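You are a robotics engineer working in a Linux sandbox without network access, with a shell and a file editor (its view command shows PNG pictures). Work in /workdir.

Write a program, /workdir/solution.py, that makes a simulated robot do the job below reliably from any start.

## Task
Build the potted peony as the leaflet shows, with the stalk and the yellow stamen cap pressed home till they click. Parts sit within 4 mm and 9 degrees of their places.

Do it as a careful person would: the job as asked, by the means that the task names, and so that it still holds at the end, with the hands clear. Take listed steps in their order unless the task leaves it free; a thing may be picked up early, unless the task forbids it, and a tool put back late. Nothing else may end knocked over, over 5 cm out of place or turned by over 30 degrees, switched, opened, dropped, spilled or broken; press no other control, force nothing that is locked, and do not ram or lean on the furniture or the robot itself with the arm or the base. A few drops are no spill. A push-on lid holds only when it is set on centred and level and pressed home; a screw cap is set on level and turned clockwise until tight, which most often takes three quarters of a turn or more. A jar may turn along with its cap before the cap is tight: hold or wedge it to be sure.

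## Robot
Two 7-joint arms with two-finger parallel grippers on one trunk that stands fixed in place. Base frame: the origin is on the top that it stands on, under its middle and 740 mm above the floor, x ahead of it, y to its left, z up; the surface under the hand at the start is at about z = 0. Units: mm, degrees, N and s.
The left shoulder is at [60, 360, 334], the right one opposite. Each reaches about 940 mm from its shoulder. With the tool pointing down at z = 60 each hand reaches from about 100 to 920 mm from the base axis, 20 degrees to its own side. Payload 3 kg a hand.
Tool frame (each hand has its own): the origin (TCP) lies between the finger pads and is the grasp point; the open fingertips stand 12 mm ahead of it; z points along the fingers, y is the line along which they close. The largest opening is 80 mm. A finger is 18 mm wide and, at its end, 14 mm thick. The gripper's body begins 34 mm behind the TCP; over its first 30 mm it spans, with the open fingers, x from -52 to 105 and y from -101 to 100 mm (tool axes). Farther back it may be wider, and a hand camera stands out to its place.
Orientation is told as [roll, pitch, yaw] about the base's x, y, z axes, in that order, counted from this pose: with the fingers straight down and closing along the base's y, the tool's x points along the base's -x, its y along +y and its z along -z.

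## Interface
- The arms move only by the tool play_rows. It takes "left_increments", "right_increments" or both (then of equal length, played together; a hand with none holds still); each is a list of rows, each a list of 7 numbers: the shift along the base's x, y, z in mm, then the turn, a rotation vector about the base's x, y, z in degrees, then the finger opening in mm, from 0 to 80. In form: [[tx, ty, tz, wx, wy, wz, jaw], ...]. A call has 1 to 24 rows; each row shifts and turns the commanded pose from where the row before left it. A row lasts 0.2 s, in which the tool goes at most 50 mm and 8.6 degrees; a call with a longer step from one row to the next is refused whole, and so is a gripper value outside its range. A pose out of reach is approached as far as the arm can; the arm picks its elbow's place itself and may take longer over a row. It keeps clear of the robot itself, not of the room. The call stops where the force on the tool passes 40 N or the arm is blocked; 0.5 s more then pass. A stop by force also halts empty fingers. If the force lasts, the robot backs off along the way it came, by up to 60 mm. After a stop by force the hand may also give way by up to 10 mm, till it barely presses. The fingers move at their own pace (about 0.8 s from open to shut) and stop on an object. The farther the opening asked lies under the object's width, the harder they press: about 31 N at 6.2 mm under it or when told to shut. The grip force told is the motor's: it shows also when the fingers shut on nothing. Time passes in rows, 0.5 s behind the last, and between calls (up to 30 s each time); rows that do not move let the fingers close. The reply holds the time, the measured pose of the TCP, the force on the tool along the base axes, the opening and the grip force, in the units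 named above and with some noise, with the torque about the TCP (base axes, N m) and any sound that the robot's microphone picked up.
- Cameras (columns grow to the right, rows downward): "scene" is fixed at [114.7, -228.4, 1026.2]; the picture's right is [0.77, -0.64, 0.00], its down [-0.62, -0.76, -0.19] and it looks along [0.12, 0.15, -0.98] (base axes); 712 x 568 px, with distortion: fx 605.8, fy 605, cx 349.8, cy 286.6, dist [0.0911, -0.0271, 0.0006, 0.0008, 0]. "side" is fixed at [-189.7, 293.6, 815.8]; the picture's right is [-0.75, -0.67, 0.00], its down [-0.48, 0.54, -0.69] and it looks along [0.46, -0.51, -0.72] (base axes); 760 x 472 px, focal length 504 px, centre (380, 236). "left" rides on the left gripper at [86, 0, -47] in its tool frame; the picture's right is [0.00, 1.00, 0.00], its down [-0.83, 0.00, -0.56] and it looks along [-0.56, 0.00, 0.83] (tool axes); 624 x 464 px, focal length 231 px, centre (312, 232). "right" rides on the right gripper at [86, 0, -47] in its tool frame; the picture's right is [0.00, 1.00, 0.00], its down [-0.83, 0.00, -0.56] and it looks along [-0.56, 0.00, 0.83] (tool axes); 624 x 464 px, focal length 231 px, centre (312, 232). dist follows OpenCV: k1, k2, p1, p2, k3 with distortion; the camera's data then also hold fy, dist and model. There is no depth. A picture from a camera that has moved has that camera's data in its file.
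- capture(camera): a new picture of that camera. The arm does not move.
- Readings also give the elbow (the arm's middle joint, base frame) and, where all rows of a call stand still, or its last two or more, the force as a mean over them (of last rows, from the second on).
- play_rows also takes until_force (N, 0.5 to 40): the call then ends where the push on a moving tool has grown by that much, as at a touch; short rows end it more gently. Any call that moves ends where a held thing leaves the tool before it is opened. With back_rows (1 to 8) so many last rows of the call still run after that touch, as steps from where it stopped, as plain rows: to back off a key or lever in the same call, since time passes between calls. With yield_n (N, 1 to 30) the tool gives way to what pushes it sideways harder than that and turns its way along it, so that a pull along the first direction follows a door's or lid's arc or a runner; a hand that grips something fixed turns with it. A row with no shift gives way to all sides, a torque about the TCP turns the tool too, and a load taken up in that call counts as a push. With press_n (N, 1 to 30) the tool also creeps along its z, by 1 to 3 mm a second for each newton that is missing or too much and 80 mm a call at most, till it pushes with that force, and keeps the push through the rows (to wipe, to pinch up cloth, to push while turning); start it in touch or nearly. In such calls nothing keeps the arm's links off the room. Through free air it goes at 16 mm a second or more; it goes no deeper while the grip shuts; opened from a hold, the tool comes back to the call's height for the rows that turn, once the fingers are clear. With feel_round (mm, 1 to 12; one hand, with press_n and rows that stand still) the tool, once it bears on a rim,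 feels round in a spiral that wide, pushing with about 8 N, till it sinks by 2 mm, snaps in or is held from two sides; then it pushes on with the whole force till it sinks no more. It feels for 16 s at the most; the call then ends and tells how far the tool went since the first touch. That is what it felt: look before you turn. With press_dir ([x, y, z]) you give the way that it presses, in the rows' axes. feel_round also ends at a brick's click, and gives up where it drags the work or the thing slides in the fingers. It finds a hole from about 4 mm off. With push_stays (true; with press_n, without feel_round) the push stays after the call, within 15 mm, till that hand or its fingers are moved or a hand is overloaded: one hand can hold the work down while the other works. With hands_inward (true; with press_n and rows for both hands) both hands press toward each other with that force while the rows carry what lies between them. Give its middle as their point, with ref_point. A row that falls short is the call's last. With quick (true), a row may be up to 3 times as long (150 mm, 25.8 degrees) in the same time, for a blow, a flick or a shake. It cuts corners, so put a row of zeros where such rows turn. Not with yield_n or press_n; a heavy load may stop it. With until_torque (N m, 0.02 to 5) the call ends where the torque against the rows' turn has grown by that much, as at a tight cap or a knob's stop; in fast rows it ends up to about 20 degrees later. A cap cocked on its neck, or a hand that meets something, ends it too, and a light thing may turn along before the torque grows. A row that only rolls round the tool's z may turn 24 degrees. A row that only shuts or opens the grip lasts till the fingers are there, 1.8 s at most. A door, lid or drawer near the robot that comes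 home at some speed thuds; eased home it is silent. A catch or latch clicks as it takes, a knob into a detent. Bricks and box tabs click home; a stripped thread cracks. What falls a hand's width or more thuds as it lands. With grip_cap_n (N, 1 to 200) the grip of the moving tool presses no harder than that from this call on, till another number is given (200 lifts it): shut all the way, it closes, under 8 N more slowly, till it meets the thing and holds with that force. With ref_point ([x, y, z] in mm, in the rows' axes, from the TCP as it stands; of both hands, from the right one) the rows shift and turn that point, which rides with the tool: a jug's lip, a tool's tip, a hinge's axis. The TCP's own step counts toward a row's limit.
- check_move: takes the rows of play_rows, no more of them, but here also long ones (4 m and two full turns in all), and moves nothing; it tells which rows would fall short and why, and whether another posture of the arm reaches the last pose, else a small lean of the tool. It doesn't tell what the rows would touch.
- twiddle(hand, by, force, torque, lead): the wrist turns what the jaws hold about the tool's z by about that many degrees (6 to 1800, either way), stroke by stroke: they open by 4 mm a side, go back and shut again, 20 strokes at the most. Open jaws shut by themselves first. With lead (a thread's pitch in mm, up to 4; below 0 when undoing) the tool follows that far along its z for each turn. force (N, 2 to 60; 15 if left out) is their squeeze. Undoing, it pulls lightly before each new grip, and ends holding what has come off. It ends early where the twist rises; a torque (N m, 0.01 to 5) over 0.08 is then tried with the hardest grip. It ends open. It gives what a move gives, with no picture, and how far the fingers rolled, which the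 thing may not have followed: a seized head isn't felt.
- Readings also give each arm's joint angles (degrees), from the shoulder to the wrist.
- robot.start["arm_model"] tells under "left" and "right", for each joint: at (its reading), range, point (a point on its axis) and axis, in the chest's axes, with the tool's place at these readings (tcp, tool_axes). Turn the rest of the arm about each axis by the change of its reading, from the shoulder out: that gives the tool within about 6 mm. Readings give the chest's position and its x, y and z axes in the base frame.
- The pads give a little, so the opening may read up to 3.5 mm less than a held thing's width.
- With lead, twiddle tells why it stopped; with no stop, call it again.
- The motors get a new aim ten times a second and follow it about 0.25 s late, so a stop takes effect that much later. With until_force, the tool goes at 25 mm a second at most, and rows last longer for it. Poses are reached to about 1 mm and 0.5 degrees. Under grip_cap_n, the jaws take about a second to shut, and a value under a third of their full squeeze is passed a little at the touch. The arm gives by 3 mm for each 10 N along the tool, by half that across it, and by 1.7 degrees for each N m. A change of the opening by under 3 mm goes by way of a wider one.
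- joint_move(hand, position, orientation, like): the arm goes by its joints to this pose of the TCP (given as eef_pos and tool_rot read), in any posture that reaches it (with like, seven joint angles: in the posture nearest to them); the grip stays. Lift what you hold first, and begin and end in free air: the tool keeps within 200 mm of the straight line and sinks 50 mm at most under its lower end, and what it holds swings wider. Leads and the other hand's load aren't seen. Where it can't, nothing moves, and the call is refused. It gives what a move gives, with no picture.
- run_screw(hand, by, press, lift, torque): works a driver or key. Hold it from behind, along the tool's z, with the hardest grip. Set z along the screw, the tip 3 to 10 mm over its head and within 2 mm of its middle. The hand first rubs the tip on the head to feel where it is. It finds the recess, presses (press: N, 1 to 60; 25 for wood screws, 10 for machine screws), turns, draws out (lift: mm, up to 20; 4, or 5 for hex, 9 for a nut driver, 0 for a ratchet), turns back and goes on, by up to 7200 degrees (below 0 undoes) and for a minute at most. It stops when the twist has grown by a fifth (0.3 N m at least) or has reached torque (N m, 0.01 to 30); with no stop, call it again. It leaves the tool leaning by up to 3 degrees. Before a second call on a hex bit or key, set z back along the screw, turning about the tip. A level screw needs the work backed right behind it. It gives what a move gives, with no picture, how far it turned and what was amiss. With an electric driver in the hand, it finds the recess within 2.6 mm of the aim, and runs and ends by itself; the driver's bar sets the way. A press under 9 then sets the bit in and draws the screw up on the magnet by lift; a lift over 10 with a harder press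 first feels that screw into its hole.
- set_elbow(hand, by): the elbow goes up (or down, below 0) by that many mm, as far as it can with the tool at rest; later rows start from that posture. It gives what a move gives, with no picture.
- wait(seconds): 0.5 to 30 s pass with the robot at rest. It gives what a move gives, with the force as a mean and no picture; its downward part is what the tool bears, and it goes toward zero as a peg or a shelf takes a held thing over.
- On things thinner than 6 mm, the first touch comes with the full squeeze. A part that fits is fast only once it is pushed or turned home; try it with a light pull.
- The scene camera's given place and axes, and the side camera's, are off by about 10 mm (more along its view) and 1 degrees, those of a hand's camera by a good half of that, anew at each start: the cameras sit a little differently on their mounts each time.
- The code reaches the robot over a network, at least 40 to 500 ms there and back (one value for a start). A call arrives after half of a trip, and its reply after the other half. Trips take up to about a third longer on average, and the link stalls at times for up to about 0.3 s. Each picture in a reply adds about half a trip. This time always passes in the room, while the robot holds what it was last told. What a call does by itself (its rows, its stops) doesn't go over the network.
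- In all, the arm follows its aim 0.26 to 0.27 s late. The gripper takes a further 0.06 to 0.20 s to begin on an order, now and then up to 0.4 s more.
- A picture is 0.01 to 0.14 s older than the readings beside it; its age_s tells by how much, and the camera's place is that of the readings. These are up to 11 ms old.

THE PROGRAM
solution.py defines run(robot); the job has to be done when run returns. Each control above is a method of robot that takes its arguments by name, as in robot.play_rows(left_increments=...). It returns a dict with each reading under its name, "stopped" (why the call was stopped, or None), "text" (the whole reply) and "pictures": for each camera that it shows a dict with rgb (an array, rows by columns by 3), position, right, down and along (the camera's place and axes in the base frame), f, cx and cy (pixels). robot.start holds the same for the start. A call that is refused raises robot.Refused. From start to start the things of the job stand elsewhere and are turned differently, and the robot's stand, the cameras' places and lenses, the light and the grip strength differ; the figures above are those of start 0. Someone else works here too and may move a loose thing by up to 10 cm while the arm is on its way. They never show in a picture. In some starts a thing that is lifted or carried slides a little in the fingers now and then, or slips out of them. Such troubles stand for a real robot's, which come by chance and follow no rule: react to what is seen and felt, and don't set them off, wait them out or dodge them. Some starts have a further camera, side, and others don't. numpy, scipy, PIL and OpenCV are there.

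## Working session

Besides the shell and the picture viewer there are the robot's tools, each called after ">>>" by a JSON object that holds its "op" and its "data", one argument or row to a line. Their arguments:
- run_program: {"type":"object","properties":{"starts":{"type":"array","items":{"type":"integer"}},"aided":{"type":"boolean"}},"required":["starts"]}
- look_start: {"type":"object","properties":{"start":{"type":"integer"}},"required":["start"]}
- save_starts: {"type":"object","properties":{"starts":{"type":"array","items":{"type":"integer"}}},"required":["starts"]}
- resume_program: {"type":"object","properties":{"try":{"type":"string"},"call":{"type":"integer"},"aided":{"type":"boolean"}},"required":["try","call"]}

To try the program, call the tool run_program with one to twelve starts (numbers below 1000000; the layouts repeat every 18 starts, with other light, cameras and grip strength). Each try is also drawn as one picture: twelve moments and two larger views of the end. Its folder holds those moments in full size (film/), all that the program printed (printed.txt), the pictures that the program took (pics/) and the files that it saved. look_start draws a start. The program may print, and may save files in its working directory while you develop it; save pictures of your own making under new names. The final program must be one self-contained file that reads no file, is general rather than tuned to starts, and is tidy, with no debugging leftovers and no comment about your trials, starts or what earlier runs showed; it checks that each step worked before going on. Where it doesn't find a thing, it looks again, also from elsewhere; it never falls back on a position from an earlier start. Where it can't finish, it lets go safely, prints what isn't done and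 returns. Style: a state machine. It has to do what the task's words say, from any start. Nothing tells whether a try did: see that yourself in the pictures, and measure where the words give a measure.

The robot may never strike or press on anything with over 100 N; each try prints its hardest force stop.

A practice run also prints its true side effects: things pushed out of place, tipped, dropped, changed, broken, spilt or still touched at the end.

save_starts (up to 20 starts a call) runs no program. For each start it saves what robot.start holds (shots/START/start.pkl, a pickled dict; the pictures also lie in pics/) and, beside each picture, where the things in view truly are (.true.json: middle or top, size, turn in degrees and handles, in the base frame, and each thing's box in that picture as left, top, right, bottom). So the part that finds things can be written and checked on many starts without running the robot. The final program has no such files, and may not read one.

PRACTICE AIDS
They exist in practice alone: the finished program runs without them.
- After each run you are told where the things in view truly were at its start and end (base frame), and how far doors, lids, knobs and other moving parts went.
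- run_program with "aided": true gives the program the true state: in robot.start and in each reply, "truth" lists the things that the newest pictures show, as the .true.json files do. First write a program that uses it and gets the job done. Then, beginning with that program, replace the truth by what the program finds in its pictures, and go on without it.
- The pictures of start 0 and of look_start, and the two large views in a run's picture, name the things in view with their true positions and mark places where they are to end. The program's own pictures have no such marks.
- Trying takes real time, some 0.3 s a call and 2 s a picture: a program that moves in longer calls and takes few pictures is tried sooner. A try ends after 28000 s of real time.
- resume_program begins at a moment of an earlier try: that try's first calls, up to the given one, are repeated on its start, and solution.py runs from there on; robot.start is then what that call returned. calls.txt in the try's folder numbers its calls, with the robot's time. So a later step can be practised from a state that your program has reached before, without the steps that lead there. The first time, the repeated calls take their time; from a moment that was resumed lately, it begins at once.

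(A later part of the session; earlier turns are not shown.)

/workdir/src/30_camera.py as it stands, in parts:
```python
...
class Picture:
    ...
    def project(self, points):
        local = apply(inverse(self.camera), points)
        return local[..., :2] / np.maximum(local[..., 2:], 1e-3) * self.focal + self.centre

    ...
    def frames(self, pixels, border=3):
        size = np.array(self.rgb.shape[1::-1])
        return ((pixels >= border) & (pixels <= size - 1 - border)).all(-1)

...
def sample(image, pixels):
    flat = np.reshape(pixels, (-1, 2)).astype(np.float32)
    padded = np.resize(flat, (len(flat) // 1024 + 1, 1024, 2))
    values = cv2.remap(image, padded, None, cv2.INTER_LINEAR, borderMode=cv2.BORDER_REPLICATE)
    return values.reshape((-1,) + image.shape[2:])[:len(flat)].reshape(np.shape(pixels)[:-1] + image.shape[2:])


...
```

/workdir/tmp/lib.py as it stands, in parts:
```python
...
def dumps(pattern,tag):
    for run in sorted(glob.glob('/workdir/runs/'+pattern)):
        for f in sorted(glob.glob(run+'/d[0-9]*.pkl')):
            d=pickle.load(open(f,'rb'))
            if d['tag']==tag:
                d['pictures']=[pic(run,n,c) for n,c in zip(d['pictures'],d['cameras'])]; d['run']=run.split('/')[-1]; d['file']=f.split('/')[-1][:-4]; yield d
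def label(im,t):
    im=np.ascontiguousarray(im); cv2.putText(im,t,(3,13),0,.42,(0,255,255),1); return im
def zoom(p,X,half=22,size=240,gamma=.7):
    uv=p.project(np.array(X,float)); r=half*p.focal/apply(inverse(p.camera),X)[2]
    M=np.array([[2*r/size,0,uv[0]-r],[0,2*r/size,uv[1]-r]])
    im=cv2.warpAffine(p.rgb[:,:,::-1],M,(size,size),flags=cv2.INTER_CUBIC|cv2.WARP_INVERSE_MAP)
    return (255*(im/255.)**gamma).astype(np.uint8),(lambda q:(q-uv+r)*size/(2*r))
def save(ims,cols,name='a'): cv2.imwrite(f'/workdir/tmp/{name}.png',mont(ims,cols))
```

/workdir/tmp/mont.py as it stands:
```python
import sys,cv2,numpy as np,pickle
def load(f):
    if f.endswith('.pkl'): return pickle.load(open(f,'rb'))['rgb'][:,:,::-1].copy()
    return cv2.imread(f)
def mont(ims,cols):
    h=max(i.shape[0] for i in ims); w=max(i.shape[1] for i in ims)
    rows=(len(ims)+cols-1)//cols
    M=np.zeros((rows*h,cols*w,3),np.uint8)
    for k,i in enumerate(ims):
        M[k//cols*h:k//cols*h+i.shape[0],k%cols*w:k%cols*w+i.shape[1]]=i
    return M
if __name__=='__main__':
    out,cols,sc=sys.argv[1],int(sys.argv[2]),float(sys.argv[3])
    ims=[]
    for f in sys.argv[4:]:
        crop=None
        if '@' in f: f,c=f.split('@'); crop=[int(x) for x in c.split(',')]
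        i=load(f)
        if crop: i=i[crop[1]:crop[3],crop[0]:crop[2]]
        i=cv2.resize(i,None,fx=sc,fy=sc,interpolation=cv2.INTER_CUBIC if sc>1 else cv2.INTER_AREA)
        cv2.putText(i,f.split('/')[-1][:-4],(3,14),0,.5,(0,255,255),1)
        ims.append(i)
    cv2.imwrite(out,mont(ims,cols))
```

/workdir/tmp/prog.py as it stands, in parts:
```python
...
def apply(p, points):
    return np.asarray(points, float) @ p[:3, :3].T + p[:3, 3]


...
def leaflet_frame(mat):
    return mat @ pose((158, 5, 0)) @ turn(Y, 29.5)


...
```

```bash
cd /workdir; cat src/50_survey.py src/dev_collect.py src/dev_tail.py tmp/lib.py tmp/fake.py; ls src tmp runs
```

```text
# ---------------------------------------------------------------------------------------------------- the overview

def table_grid(step, height):
    xs, ys = np.arange(-40, 760, step), np.arange(-620, 620, step)
    return np.stack(np.broadcast_arrays(xs[:, None], ys[None, :], float(height)), -1)


def middle_of(layers):
    """The median over the pictures that show a place; NaN where none does."""
    ordered, count = np.sort(layers, 0), np.isfinite(layers).sum(0)
    return np.take_along_axis(ordered, np.maximum(count - 1, 0)[None] // 2, 0)[0]


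def find_mat(pictures):
    """The pose of the blue-grey mat's middle on the wooden table."""
    step = 2.5
    grid = table_grid(step, MAT_TOP)
    layers = []
    for picture in pictures:
        colours = picture.log_colours(0.8)
        layers.append(picture.laid_on(grid, colours[..., 2] - colours[..., 0]))
    blueness = np.clip(middle_of(np.array(layers)), -0.55, 0.1)
    blueness = np.nan_to_num(blueness - np.nanmean(blueness)).astype(np.float32)
    offsets = np.stack(np.broadcast_arrays(np.arange(-76, 77)[:, None], np.arange(-128, 129)[None, :], 0), -1) * step
    best = 0, None
    for yaw in np.arange(-6, 6.1, 1.0):
        beyond = (np.abs(apply(turn(Z, -yaw), offsets))[..., :2] - MAT_HALF).max(-1)
        kernel = (-np.clip(beyond / step, -1, 1) * (np.abs(beyond) < 15)).astype(np.float32)
        score = cv2.filter2D(blueness, -1, 2 * kernel / np.abs(kernel).sum(), borderType=cv2.BORDER_CONSTANT)
        if score.max() > best[0]:
            best = score.max(), pose(grid[np.unravel_index(score.argmax(), score.shape)] * [1, 1, 0]) @ turn(Z, yaw)
    dbg("mat", best[0], best[1], azimuth_of(best[1][:3, 0]))  #DBG
    if best[0] < 0.08:
        raise Setback("the mat is not to be seen")
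    return best[1]


def overviews(eye, target, roll):
    """Views of the target from about this eye, with about this roll."""
    return [Option(abs(twist) / 3 + rise / 4 + lift / 4, [viewing_pose(eye + rise * Z, target, roll + twist, lift)])
            for twist in (0, -20, 20, -45, 45, -80, 80) for rise in (0, 50) for lift in (0, 20)]


# Eye and target for the left hand in the mat's frame, and the camera's roll; the right hand's are mirrored.
TABLE_VIEWS = [((-110, 210, 400), (-120, 230, 0), 0), ((-120, 50, 400), (-150, 50, 0), -25),
               ((70, 250, 400), (80, 250, 0), 25), ((60, 60, 400), (60, 60, 0), -20)]
LEAFLET_VIEWS = [((40, 90, 330), (230, 20, 130), 0), ((130, 0, 380), (210, 0, 100), -75),
                 ((60, 200, 340), (220, 40, 120), 80), ((150, 110, 390), (200, 30, 90), 150)]


def survey_views(hand, mat, views):
    mirror = np.array([1, SIDE[hand], 1])
    return [overviews(apply(mat, eye * mirror), apply(mat, target * mirror), roll * SIDE[hand])
            for eye, target, roll in views]


def reading_error(pictures):
    """How far the told tool position lies off the one that the cameras' places go by."""
    terms = np.concatenate([np.c_[np.eye(3), -p.tool[:3, :3]] for p in pictures])
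    gaps = np.concatenate([p.tool[:3, 3] - p.stated[:3, 3] + p.tool[:3, :3] @ LENS[:3, 3] for p in pictures])
    return np.linalg.solve(terms.T @ terms + np.diag([0, 0, 0, 0.02, 0.02, 0.02]), terms.T @ gaps)[:3]


def close_views(target, azimuths, tilt=27, reach=125):
    return [Option(c + abs(lift - 15) / 6 + abs(t - tilt) / 2 + (d - reach) / 4,
                   [viewing_pose(target + heading(az, 90 - t) * d, target, roll, lift)])
            for az, c in azimuths for t in (tilt, tilt + 13) for d in (reach, reach + 45) for roll in range(-150, 181, 30) for lift in (15, 30)]


def run(robot):
    arms = Arms(robot)
    t0 = time.time()
    rows = {}
    for hand in HANDS:
        p = arms.tool(hand)[:3, 3]
        arms.slide(hand, pose((p[0], p[1], 400), DOWN), 40)
        arms.slide(hand, pose((400, SIDE[hand] * 330, 420), DOWN), 45)
    first = [arms.capture(h) for h in HANDS]
    mat = find_mat(first)
    arms.room = table_and_mat(mat) + furniture(mat)
    arms.things["unseen"] = [box(mat, (-400, -500, 0), (300, 500, 100)), cylinder(mat @ pose(HOLDER), 40, 0, 235)]
    pictures = list(first)
    for hand in HANDS:
        for views in survey_views(hand, mat, TABLE_VIEWS + LEAFLET_VIEWS):
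            try:
                pictures.append(arms.look(hand, views))
            except Setback as e:
                dbg("view failed", e)
        arms.park(hand)
    arms.mount_error = calibrate(pictures)
    for p in pictures:
        p.camera = p.stated @ arms.mount_error[p.hand]
    arms.reading_error = {h: reading_error([p for p in pictures if p.hand == h]) for h in HANDS}
    dbg("reading", arms.reading_error)
    mat = find_mat(pictures)
    dbg_dump("survey", pictures=pictures, mat=mat)
    arms.room = table_and_mat(mat) + furniture(mat)
    R = {"weighted pot": (50, 75), "large leaf spray": (75, 30), "small leaf spray": (55, 30), "stem sleeve": (14, 27), "calyx": (28, 25), "large petal ring": (55, 40),
         "medium petal ring": (45, 42), "small petal ring": (30, 42), "flower stalk": (15, 215), "stamen cap": (13, 22)}
    truth = [t for t in _state["truth"].values() if t["name"] in R]
    arms.things = {i: [cylinder(pose(t["centre"][:2] + [t["foot_top_z"][0]]), R[t["name"]][0], 0, R[t["name"]][1])] for i, t in enumerate(truth)}
    for hand in HANDS:
        for t in truth:
            c = np.array(t["centre"])
            if (c[1] > 0) != (hand == "left"): continue
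            if t["name"] in ("flower stalk", "weighted pot"): c[2] = t["foot_top_z"][1] - 5
            if "spray" in t["name"]: c -= heading(t["yaw"]) * (17 if "large" in t["name"] else 12)
            try:
                ps = [arms.look(hand, close_views(c, [(a, 0) for a in range(0, 360, 45)]))]
                a0 = azimuth_of(ps[0].eye - c)
                ps.append(arms.look(hand, close_views(c, [(a0 + a, k) for a, k in ((110, 0), (-110, 0), (150, 2), (-150, 2), (75, 8), (-75, 8))])))
                dbg_dump("close", pictures=ps, thing=t, target=c)
                dbg(t["name"], t["centre"], hand, [((p.eye - c).round().tolist()) for p in ps], time.time() - t0)
            except Setback as e:
                dbg("FAILED", t["name"], t["centre"], e)
        arms.park(hand)


# ---- development only
import pickle, time, os
np.set_printoptions(suppress=True, precision=1, linewidth=200)
_state = {"n": 0, "robot": None, "truth": {}}


def _fmt(a):
    if isinstance(a, (float, np.floating)): return "%.2f" % a
    if isinstance(a, np.ndarray) and a.shape == (4, 4): return "%s z%s" % (np.round(a[:3, 3], 1), np.array2string(a[:3, 2], precision=3))
    return str(a)


def dbg(*a):
    r = _state["robot"]
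    print("[%s c%s]" % (r.time if r else "", r.calls if r else ""), *[_fmt(x) for x in a], flush=True)


def dbg_picture(p):
    _state["n"] += 1
    p.number = _state["n"]
    r = _state["robot"]
    if r is None or not r.save: return
    d = {k: v for k, v in p.__dict__.items() if k != "rgb"}
    d["png"] = cv2.imencode(".png", p.rgb)[1]
    d["truth"] = r.truth
    pickle.dump(d, open("p%03d.pkl" % p.number, "wb"))


def dbg_dump(tag, **k):
    r = _state["robot"]
    if r is None or not r.save: return
    _state["d"] = _state.get("d", 0) + 1
    k["tag"] = tag
    if "pictures" in k:
        k["cameras"] = [p.camera for p in k["pictures"]]
        k["pictures"] = [p.number for p in k["pictures"]]
    k["truth"] = list(_state["truth"].values())
    pickle.dump(k, open("d%03d.pkl" % _state["d"], "wb"))


def dbg_joints(hand, goal, got):
    if np.abs(goal - got).max() > 5: dbg("joints off", hand, goal, got - goal)


class Spy:
    def __init__(s, robot, save=True):
        s.r, s.start, s.Refused, s.time, s.calls, s.truth, s.save = robot, robot.start, robot.Refused, 0, 0, robot.start.get("truth"), save
        s.keep(s.truth)

    def keep(s, truth):
        seen = {}
        for t in truth or []:
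            seen.setdefault(t["name"], []).append(t)
        for n, ts in seen.items():
            for t in ts:
                key = (n, tuple(t["centre"])) if n in ("stem sleeve", "folded teal t-shirt") else n
                _state["truth"][key] = t

    def __getattr__(s, name):
        def call(**k):
            s.calls += 1
            o = getattr(s.r, name)(**k)
            s.time = o.get("time", s.time)
            if name == "capture": s.truth = o.get("truth"); s.keep(s.truth)
            if o.get("heard"): dbg("heard", o["heard"])
            if o.get("stopped") and "as much as was asked" not in o["stopped"]: dbg("STOPPED", name, o["stopped"][:110], o.get("hardest press of base, trunk or arm so far"))
            return o
        return call


_run = run


def run(robot):
    _state["robot"] = Spy(robot)
    t = time.process_time()
    try:
        _run(_state["robot"])
    finally:
        dbg("cpu", time.process_time() - t, "pictures", _state["n"])
import sys,glob,pickle,time,subprocess
sys.path[:0]=['/workdir/tmp']
from mont import mont
exec(''.join(open(f).read() for f in sorted(glob.glob('/workdir/src/[0-9]*.py')))+'\nif "run" not in globals(): run=None\n'+open('/workdir/src/dev_tail.py').read())
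def pic(run,n,camera=None):
    d=pickle.load(open(f'{run}/p{n:03d}.pkl','rb')); p=Picture.__new__(Picture); p.__dict__.update(d); p.rgb=cv2.imdecode(d['png'],1)
    if camera is not None: p.camera=camera
    return p
def dumps(pattern,tag):
    for run in sorted(glob.glob('/workdir/runs/'+pattern)):
        for f in sorted(glob.glob(run+'/d[0-9]*.pkl')):
            d=pickle.load(open(f,'rb'))
            if d['tag']==tag:
                d['pictures']=[pic(run,n,c) for n,c in zip(d['pictures'],d['cameras'])]; d['run']=run.split('/')[-1]; d['file']=f.split('/')[-1][:-4]; yield d
def label(im,t):
    im=np.ascontiguousarray(im); cv2.putText(im,t,(3,13),0,.42,(0,255,255),1); return im
def zoom(p,X,half=22,size=240,gamma=.7):
    uv=p.project(np.array(X,float)); r=half*p.focal/apply(inverse(p.camera),X)[2]
    M=np.array([[2*r/size,0,uv[0]-r],[0,2*r/size,uv[1]-r]])
    im=cv2.warpAffine(p.rgb[:,:,::-1],M,(size,size),flags=cv2.INTER_CUBIC|cv2.WARP_INVERSE_MAP)
    return (255*(im/255.)**gamma).astype(np.uint8),(lambda q:(q-uv+r)*size/(2*r))
def save(ims,cols,name='a'): cv2.imwrite(f'/workdir/tmp/{name}.png',mont(ims,cols))
"""kinematic stand-in for the robot, to catch plain bugs offline"""
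import pickle,sys,json,glob,numpy as np
def make(P,s):
    class Fake:
        class Refused(Exception): pass
        def __init__(f):
            f.start=pickle.load(open(f'/workdir/shots/{s}/start.pkl','rb')); f.K={h:P['Kinematics'](h,f.start) for h in P['HANDS']}
            f.q={h:np.array(f.start[h+'_joint angles']) for h in P['HANDS']}; f.op={h:80 for h in P['HANDS']}; f.t=0
            tr=[]
            for g in glob.glob(f'/workdir/shots/{s}/pics/*.true.json'):
                t=json.load(open(g)); tr+=t if isinstance(t,list) else t['things']
            f.start['truth']=tr
        def reply(f):
            f.t+=1; o={'stopped':None,'time':f.t}
            for h in f.q:
                T=f.K[h].tool(f.q[h]); o[h+'_eef_pos']=T[:3,3].tolist(); o[h+'_tool_rot']=P['tool_angles'](T).tolist(); o[h+'_joint angles']=f.q[h].tolist(); o[h+'_opening']=f.op[h]; o[h+'_force']=[0,0,0]
            return o
        def joint_move(f,hand,position,orientation,like): f.q[hand]=np.array(like); return f.reply()
        def play_rows(f,**k):
            for h in f.q:
                for r in k.get(h+'_increments',[]):
                    T=f.K[h].tool(f.q[h]); T=P['pose'](T[:3,3]+r[:3],P['Rotation'].from_rotvec(r[3:6],degrees=True).as_matrix()@T[:3,:3]); q=f.K[h].follow(f.q[h],[T]); f.op[h]=r[6]
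                    if q is None: print('fake: rows fell short'); break
                    f.q[h]=q[0]
            return f.reply()
        def capture(f,camera):
            C=f.K[camera].tool(f.q[camera])@P['LENS']; p=dict(f.start['pictures'][camera]); p.update(position=C[:3,3],right=C[:3,0],down=C[:3,1],along=C[:3,2])
            return {'pictures':{camera:p},'truth':None}
    return Fake()
if __name__=='__main__':
    P={}; exec(open('/workdir/tmp/prog.py').read(),P); s=int(sys.argv[1]); f=make(P,s)
    print(P['LENS'].round(2))
    st=[t for t in f.start['truth'] if t['name']=='flower stalk'][0]['centre']
    P['find_mat']=lambda p:P['pose']((st[0]-116,st[1]+251,0)); P['calibrate']=lambda p:dict.fromkeys(P['HANDS'],np.eye(4))
    P['_state']['robot']=P['Spy'](f,save=False); P['_run'](P['_state']['robot'])
runs:
002_start0
003_start0
004_start17
005_start17
006_start17
007_start17
008_start17
009_start17
010_start17
011_start0
011_start1
011_start12

src:
10_geometry.py
20_arm.py
30_camera.py
40_motion.py
50_survey.py
dev_collect.py
dev_tail.py

tmp:
a.png
b.png
c.png
fake.py
lib.py
mont.py
o.py
ov.py
ov0.png
ov1.png
ov2.png
prog.py
t1.py
t2.py
t3.py
t4.py
z.py
```

View /workdir/start0/pics/000_scene.png

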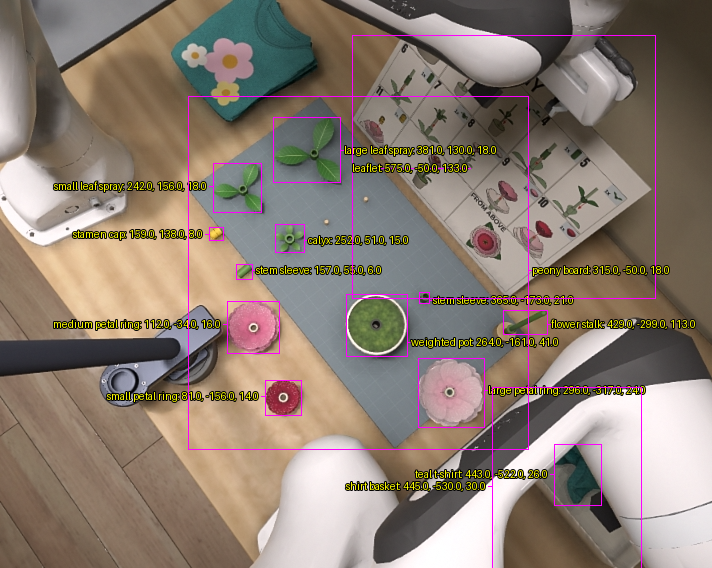

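```bash
cd /workdir; cat tmp/t4.py; ls runs/011_start0 | head -80; ls shots/0 shots/0/pics; python3 - <<'E'
import json
t=json.load(open('/workdir/shots/1/pics/000_scene.true.json')) if True else None
for x in (t if isinstance(t,list) else t['things']): print(x)
E
```

```text
exec(open('/workdir/tmp/lib.py').read())
ims=[]
for d in dumps('011*','close'):
    n=d['thing']['name']
    if d['run'].endswith('12') and n not in('small petal ring','stamen cap','flower stalk','weighted pot','medium petal ring','small leaf spray'): continue
    if d['run'].endswith('t1') and n not in('calyx','stamen cap','large petal ring','stem sleeve'): continue
    for p in d['pictures']:
        ims.append(label(zoom(p,d['target'],{'weighted pot':60,'calyx':32,'small petal ring':34}.get(n,24),230)[0],d['run'][9:]+' '+n[:9]))
save(ims,8)
calls.txt
d001.pkl
d002.pkl
d003.pkl
d004.pkl
d005.pkl
d006.pkl
d007.pkl
d008.pkl
d009.pkl
d010.pkl
d011.pkl
d012.pkl
film
film.png
p001.pkl
p002.pkl
p003.pkl
p004.pkl
p005.pkl
p006.pkl
p007.pkl
p008.pkl
p009.pkl
p010.pkl
p011.pkl
p012.pkl
p013.pkl
p014.pkl
p015.pkl
p016.pkl
p017.pkl
p018.pkl
p019.pkl
p020.pkl
p021.pkl
p022.pkl
p023.pkl
p024.pkl
p025.pkl
p026.pkl
p027.pkl
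p028.pkl
p029.pkl
p030.pkl
p031.pkl
p032.pkl
p033.pkl
p034.pkl
p035.pkl
p036.pkl
p037.pkl
p038.pkl
p039.pkl
p040.pkl
pics
printed.txt
solution.py
shots/0:
pics
start.pkl

shots/0/pics:
000_left.json
000_left.png
000_left.true.json
000_right.json
000_right.png
000_right.true.json
000_scene.json
000_scene.png
000_scene.true.json
000_side.json
000_side.png
000_side.true.json
{'name': 'weighted pot', 'centre': [254.0, 36.0, 41.0], 'size': [96.0, 91.0, 66.0], 'yaw': -171.0, 'tilt': 0, 'foot_top_z': [8.0, 74.0], 'box': [317, 246, 386, 315]}
{'name': 'large leaf spray', 'centre': [381.0, 230.0, 18.0], 'size': [110.0, 125.0, 20.0], 'yaw': -90.0, 'tilt': 0, 'foot_top_z': [8.0, 28.0], 'box': [184, 161, 261, 241]}
{'name': 'stem sleeve', 'centre': [218.0, -42.0, 21.0], 'size': [14.0, 14.0, 25.0], 'yaw': 80.0, 'tilt': 0, 'foot_top_z': [8.0, 33.0], 'box': [399, 307, 410, 320]}
{'name': 'small leaf spray', 'centre': [165.0, 265.0, 18.0], 'size': [80.0, 90.0, 19.0], 'yaw': -173.0, 'tilt': 0, 'foot_top_z': [8.0, 27.0], 'box': [157, 314, 220, 371]}
{'name': 'stem sleeve', 'centre': [272.0, 313.0, 21.0], 'size': [14.0, 14.0, 25.0], 'yaw': 41.0, 'tilt': 0, 'foot_top_z': [8.0, 33.0], 'box': [156, 265, 170, 278]}
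{'name': 'calyx', 'centre': [158.0, 148.0, 9.0], 'size': [49.0, 50.0, 14.0], 'yaw': 170.0, 'tilt': 31, 'foot_top_z': [-12.0, 30.0], 'box': [255, 336, 289, 369]}
{'name': 'large petal ring', 'centre': [385.0, -90.0, 24.0], 'size': [104.0, 106.0, 32.0], 'yaw': -90.0, 'tilt': 0, 'foot_top_z': [8.0, 41.0], 'box': [403, 167, 476, 236]}
{'name': 'medium petal ring', 'centre': [210.0, -182.0, 24.0], 'size': [82.0, 84.0, 33.0], 'yaw': -162.0, 'tilt': 0, 'foot_top_z': [8.0, 41.0], 'box': [474, 291, 534, 350]}
{'name': 'small petal ring', 'centre': [96.0, 10.0, 14.0], 'size': [54.0, 56.0, 27.0], 'yaw': 5.0, 'tilt': 0, 'foot_top_z': [0.0, 27.0], 'box': [347, 377, 386, 413]}
{'name': 'flower stalk', 'centre': [429.0, -199.0, 113.0], 'size': [14.0, 14.0, 210.0], 'yaw': -90.0, 'tilt': 1, 'foot_top_z': [8.0, 218.0], 'box': [510, 121, 546, 177]}
{'name': 'stamen cap', 'centre': [338.0, 51.0, 18.0], 'size': [16.0, 16.0, 20.0], 'yaw': 17.0, 'tilt': 0, 'foot_top_z': [8.0, 28.0], 'box': [338, 226, 348, 239]}
{'name': 'leaflet', 'centre': [575.0, 50.0, 133.0], 'size': [420.0, 193.0, 265.0], 'yaw': -90.0, 'tilt': 0, 'foot_top_z': [0.0, 265.0], 'box': [186, -3, 499, 150]}
{'name': 'folded teal t-shirt', 'centre': [400.0, 465.0, 31.0], 'size': [189.0, 229.0, 21.0], 'yaw': -89.0, 'tilt': 0, 'foot_top_z': [21.0, 42.0], 'box': [-3, 113, 132, 258]}
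{'name': 'folded teal t-shirt', 'centre': [410.0, 469.0, 10.0], 'size': [189.0, 229.0, 21.0], 'yaw': -91.0, 'tilt': 0, 'foot_top_z': [-2.0, 22.0], 'box': [39, 115, 135, 258]}
{'name': 'peony board', 'centre': [315.0, 50.0, 18.0], 'size': [560.0, 290.0, 36.0], 'yaw': -90.0, 'tilt': 0, 'foot_top_z': [0.0, 36.0], 'box': [148, 154, 534, 351]}
{'name': 'teal t-shirt', 'centre': [443.0, -422.0, 26.0], 'corners': [[363.0, -363.0, 14.0], [436.0, -537.0, 24.0], [548.0, -493.0, 19.0], [525.0, -345.0, 6.0]], 'top_z': 74.0, 'box': [587, 106, 715, 244]}
```

```bash
cd /workdir; ls pics dev; cat > tmp/t5.py <<'E'
exec(open('/workdir/tmp/lib.py').read())
d=next(dumps('011_start1','survey'))
L=leaflet_frame(d['mat'])
u,v=np.meshgrid(np.arange(215,-215,-.3),np.arange(310,0,-.3))
P=apply(L,np.stack([0*u+0,u,v],-1))
best=[]
for p in d['pictures']:
    px=p.project(P); im=sample(p.rgb[:,:,::-1].copy(),px); f=p.frames(px); im[~f]=0
    print(p.number,f.mean(),np.linalg.norm(p.eye-L[:3,3]-150*L[:3,2]))
    if p.number in (7,): cv2.imwrite('/workdir/tmp/a.png',im)
E
python3 tmp/t5.py
```

```text
dev:
base.py
calib.py
cam.py
kin.py
ortho.py
x1.py
x2.py
x3.py
x4.py
x5.py
x5a.py
x6.py
x7.py
x8.py
x9.py

pics:
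1 0.9881086301454859 493.4302899602448
2 0.9708745066619188 380.6410697466541
3 0.23942577200834123 482.4934492259533
4 0.20316356838212085 446.7354315302779
5 0.6266391773157552 398.43400609482285
6 0.9871920936418399 323.1335134950286
7 1.0 288.77078739626984
8 0.9386831009282715 268.4592592718225
9 0.9996877436341516 331.9819144548413
10 0.9664685221304112 289.01203475641483
11 0.18611491034263222 486.7216661786825
12 0.1308617196625743 452.0175329466234
13 0.5942097013938908 399.0352107350853
14 0.6277222955091735 325.59976280972745
15 1.0 288.1602095364698
16 0.8338479156381765 262.8343596158486
17 1.0 367.0916843549151
18 0.951864635853775 288.8377233029901
```

View /workdir/tmp/a.png

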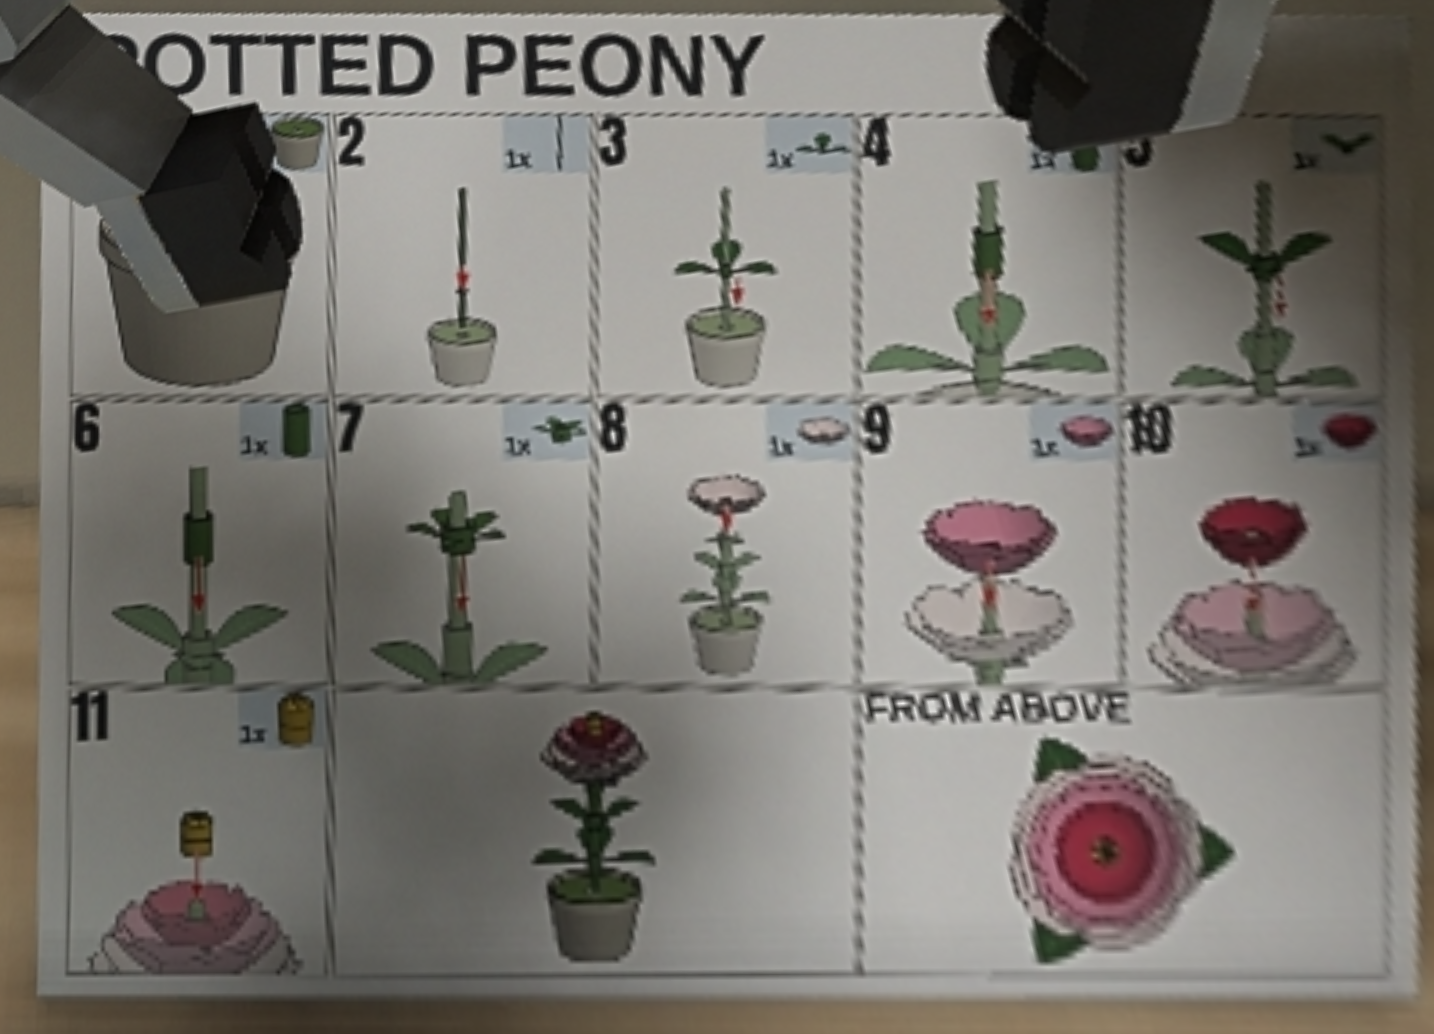

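```bash
cd /workdir; cat > tmp/t6.py <<'E'
exec(open('/workdir/tmp/lib.py').read())
ims=[]
for d in dumps('011_start1','close'):
    n=d['thing']['name']
    if n in('large leaf spray','small leaf spray','large petal ring','medium petal ring','small petal ring'):
        p=d['pictures'][0]
        ims.append(label(zoom(p,d['target'],{'large leaf spray':80,'small leaf spray':60,'large petal ring':60,'medium petal ring':50}.get(n,34),480)[0],n))
for d in dumps('011_start12','close'):
    n=d['thing']['name']
    if n=='calyx': ims.append(label(zoom(d['pictures'][0],d['target'],32,480)[0],n))
save(ims,3)
E
python3 tmp/t6.py; cat dev/x6.py | head -60
```

```text
def fine(b,h,p,R=None):
    for i in range(3):
        if np.linalg.norm(b.pose(h)[0]-p)<0.35: break
        b.go(h,p,R)
def TR(z,x):
    z=np.array(z,float); x=np.array(x,float); return np.array([x,np.cross(z,x),z]).T
BIAS={'left':np.array([.85,.3,-.5]),'right':np.array([-.25,.7,.2])}
park={'left':[400,400,380],'right':[400,-350,380]}
def do(b,A,h,name,p,yaw,top,op,depth,rel,tag,tyaw=0):
    tip=np.array([345.3,0,254])
    o='left' if h=='right' else 'right'; sg=1 if h=='left' else -1
    R=rpy2R([0,0,yaw]); p=np.array(p)+BIAS[h]
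    b.jaw[h]=op
    jm(b,A,h,[p[0],p[1],330],R)
    b.go(h,[p[0],p[1],top+60]); b.rows(h,[[0]*6+[op]]); b.cap(h,tag+'_0')
    fine(b,h,[p[0],p[1],top+16])
    b.rows(h,[[0,0,-1,0,0,0,op]]*depth,until_force=2); show(b,h,tag+' down')
    if b.last['stopped']: b.rows(h,[[0,0,2,0,0,0,op]]); show(b,h,'back')
    zg=b.pose(h)[0][2]
    b.cap(h,tag+'_2')
    grip(b,h,0); b.cap(h,tag+'_3')
    b.go(h,[p[0],p[1],330],v=25); show(b,h,'lifted')
    jm(b,A,h,[420,sg*160,350],rpy2R([0,0,0])); b.cap(h,tag+'_4')
    jm(b,A,h,[430,sg*60,380],TR([0,-sg,0],[0,0,-1]))
    jm(b,A,o,*lookat([430,sg*40,500],[430,sg*40,0],[0,-sg,0]))
    c=tr(b,name,o,nm=tag+'_5a',k=0); show(b,h,'held')
    jm(b,A,o,*lookat([430,-sg*50,480],[430,sg*40,380],[0,-sg,0])); b.cap(o,tag+'_5b')
    jm(b,A,o,*lookat([345,-sg*260,260],[345,0,230],[0,0,1]))
    jm(b,A,h,[345,sg*60,350],rpy2R([0,0,tyaw]))
    t=tr(b,'flower stalk',o)+BIAS[h]
    z0=tip[2]+zg-(p[2])+6
    b.go(h,[t[0],t[1],z0+10]); fine(b,h,[t[0],t[1],z0]); b.cap(h,tag+'_6')
    b.rows(h,[[0,0,-2,0,0,0,0]]*rel,until_force=4); show(b,h,tag+' thread')
    b.cap(o,tag+'_8')
    grip(b,h,op); b.rows(h,[[0]*6+[op]]*2); show(b,h,'rel')
    b.go(h,[t[0],t[1],330]); tr(b,name,o,nm=tag+'_9')
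    b.go(o,b.pose(o)[0]+[0,-sg*60,80])
    jm(b,A,o,park[o],rpy2R([0,0,0])); jm(b,A,h,park[h],rpy2R([0,0,0]))
def run(robot):
    b=Bot(robot); d=pickle.load(open('/workdir/shots/17/start.pkl','rb')) if 'arm_model' not in robot.start else robot.start
    A={h:Arm(h,d) for h in('left','right')}
    do(b,A,'left','large leaf spray',[429.7,195.6,8],90,24,24,20,20,'ll')
    do(b,A,'right','stem sleeve',[386,-241,8],90,33,24,20,20,'s1')
    do(b,A,'left','calyx',[248.5,80.3,8],-40,22,24,20,20,'ca')
```

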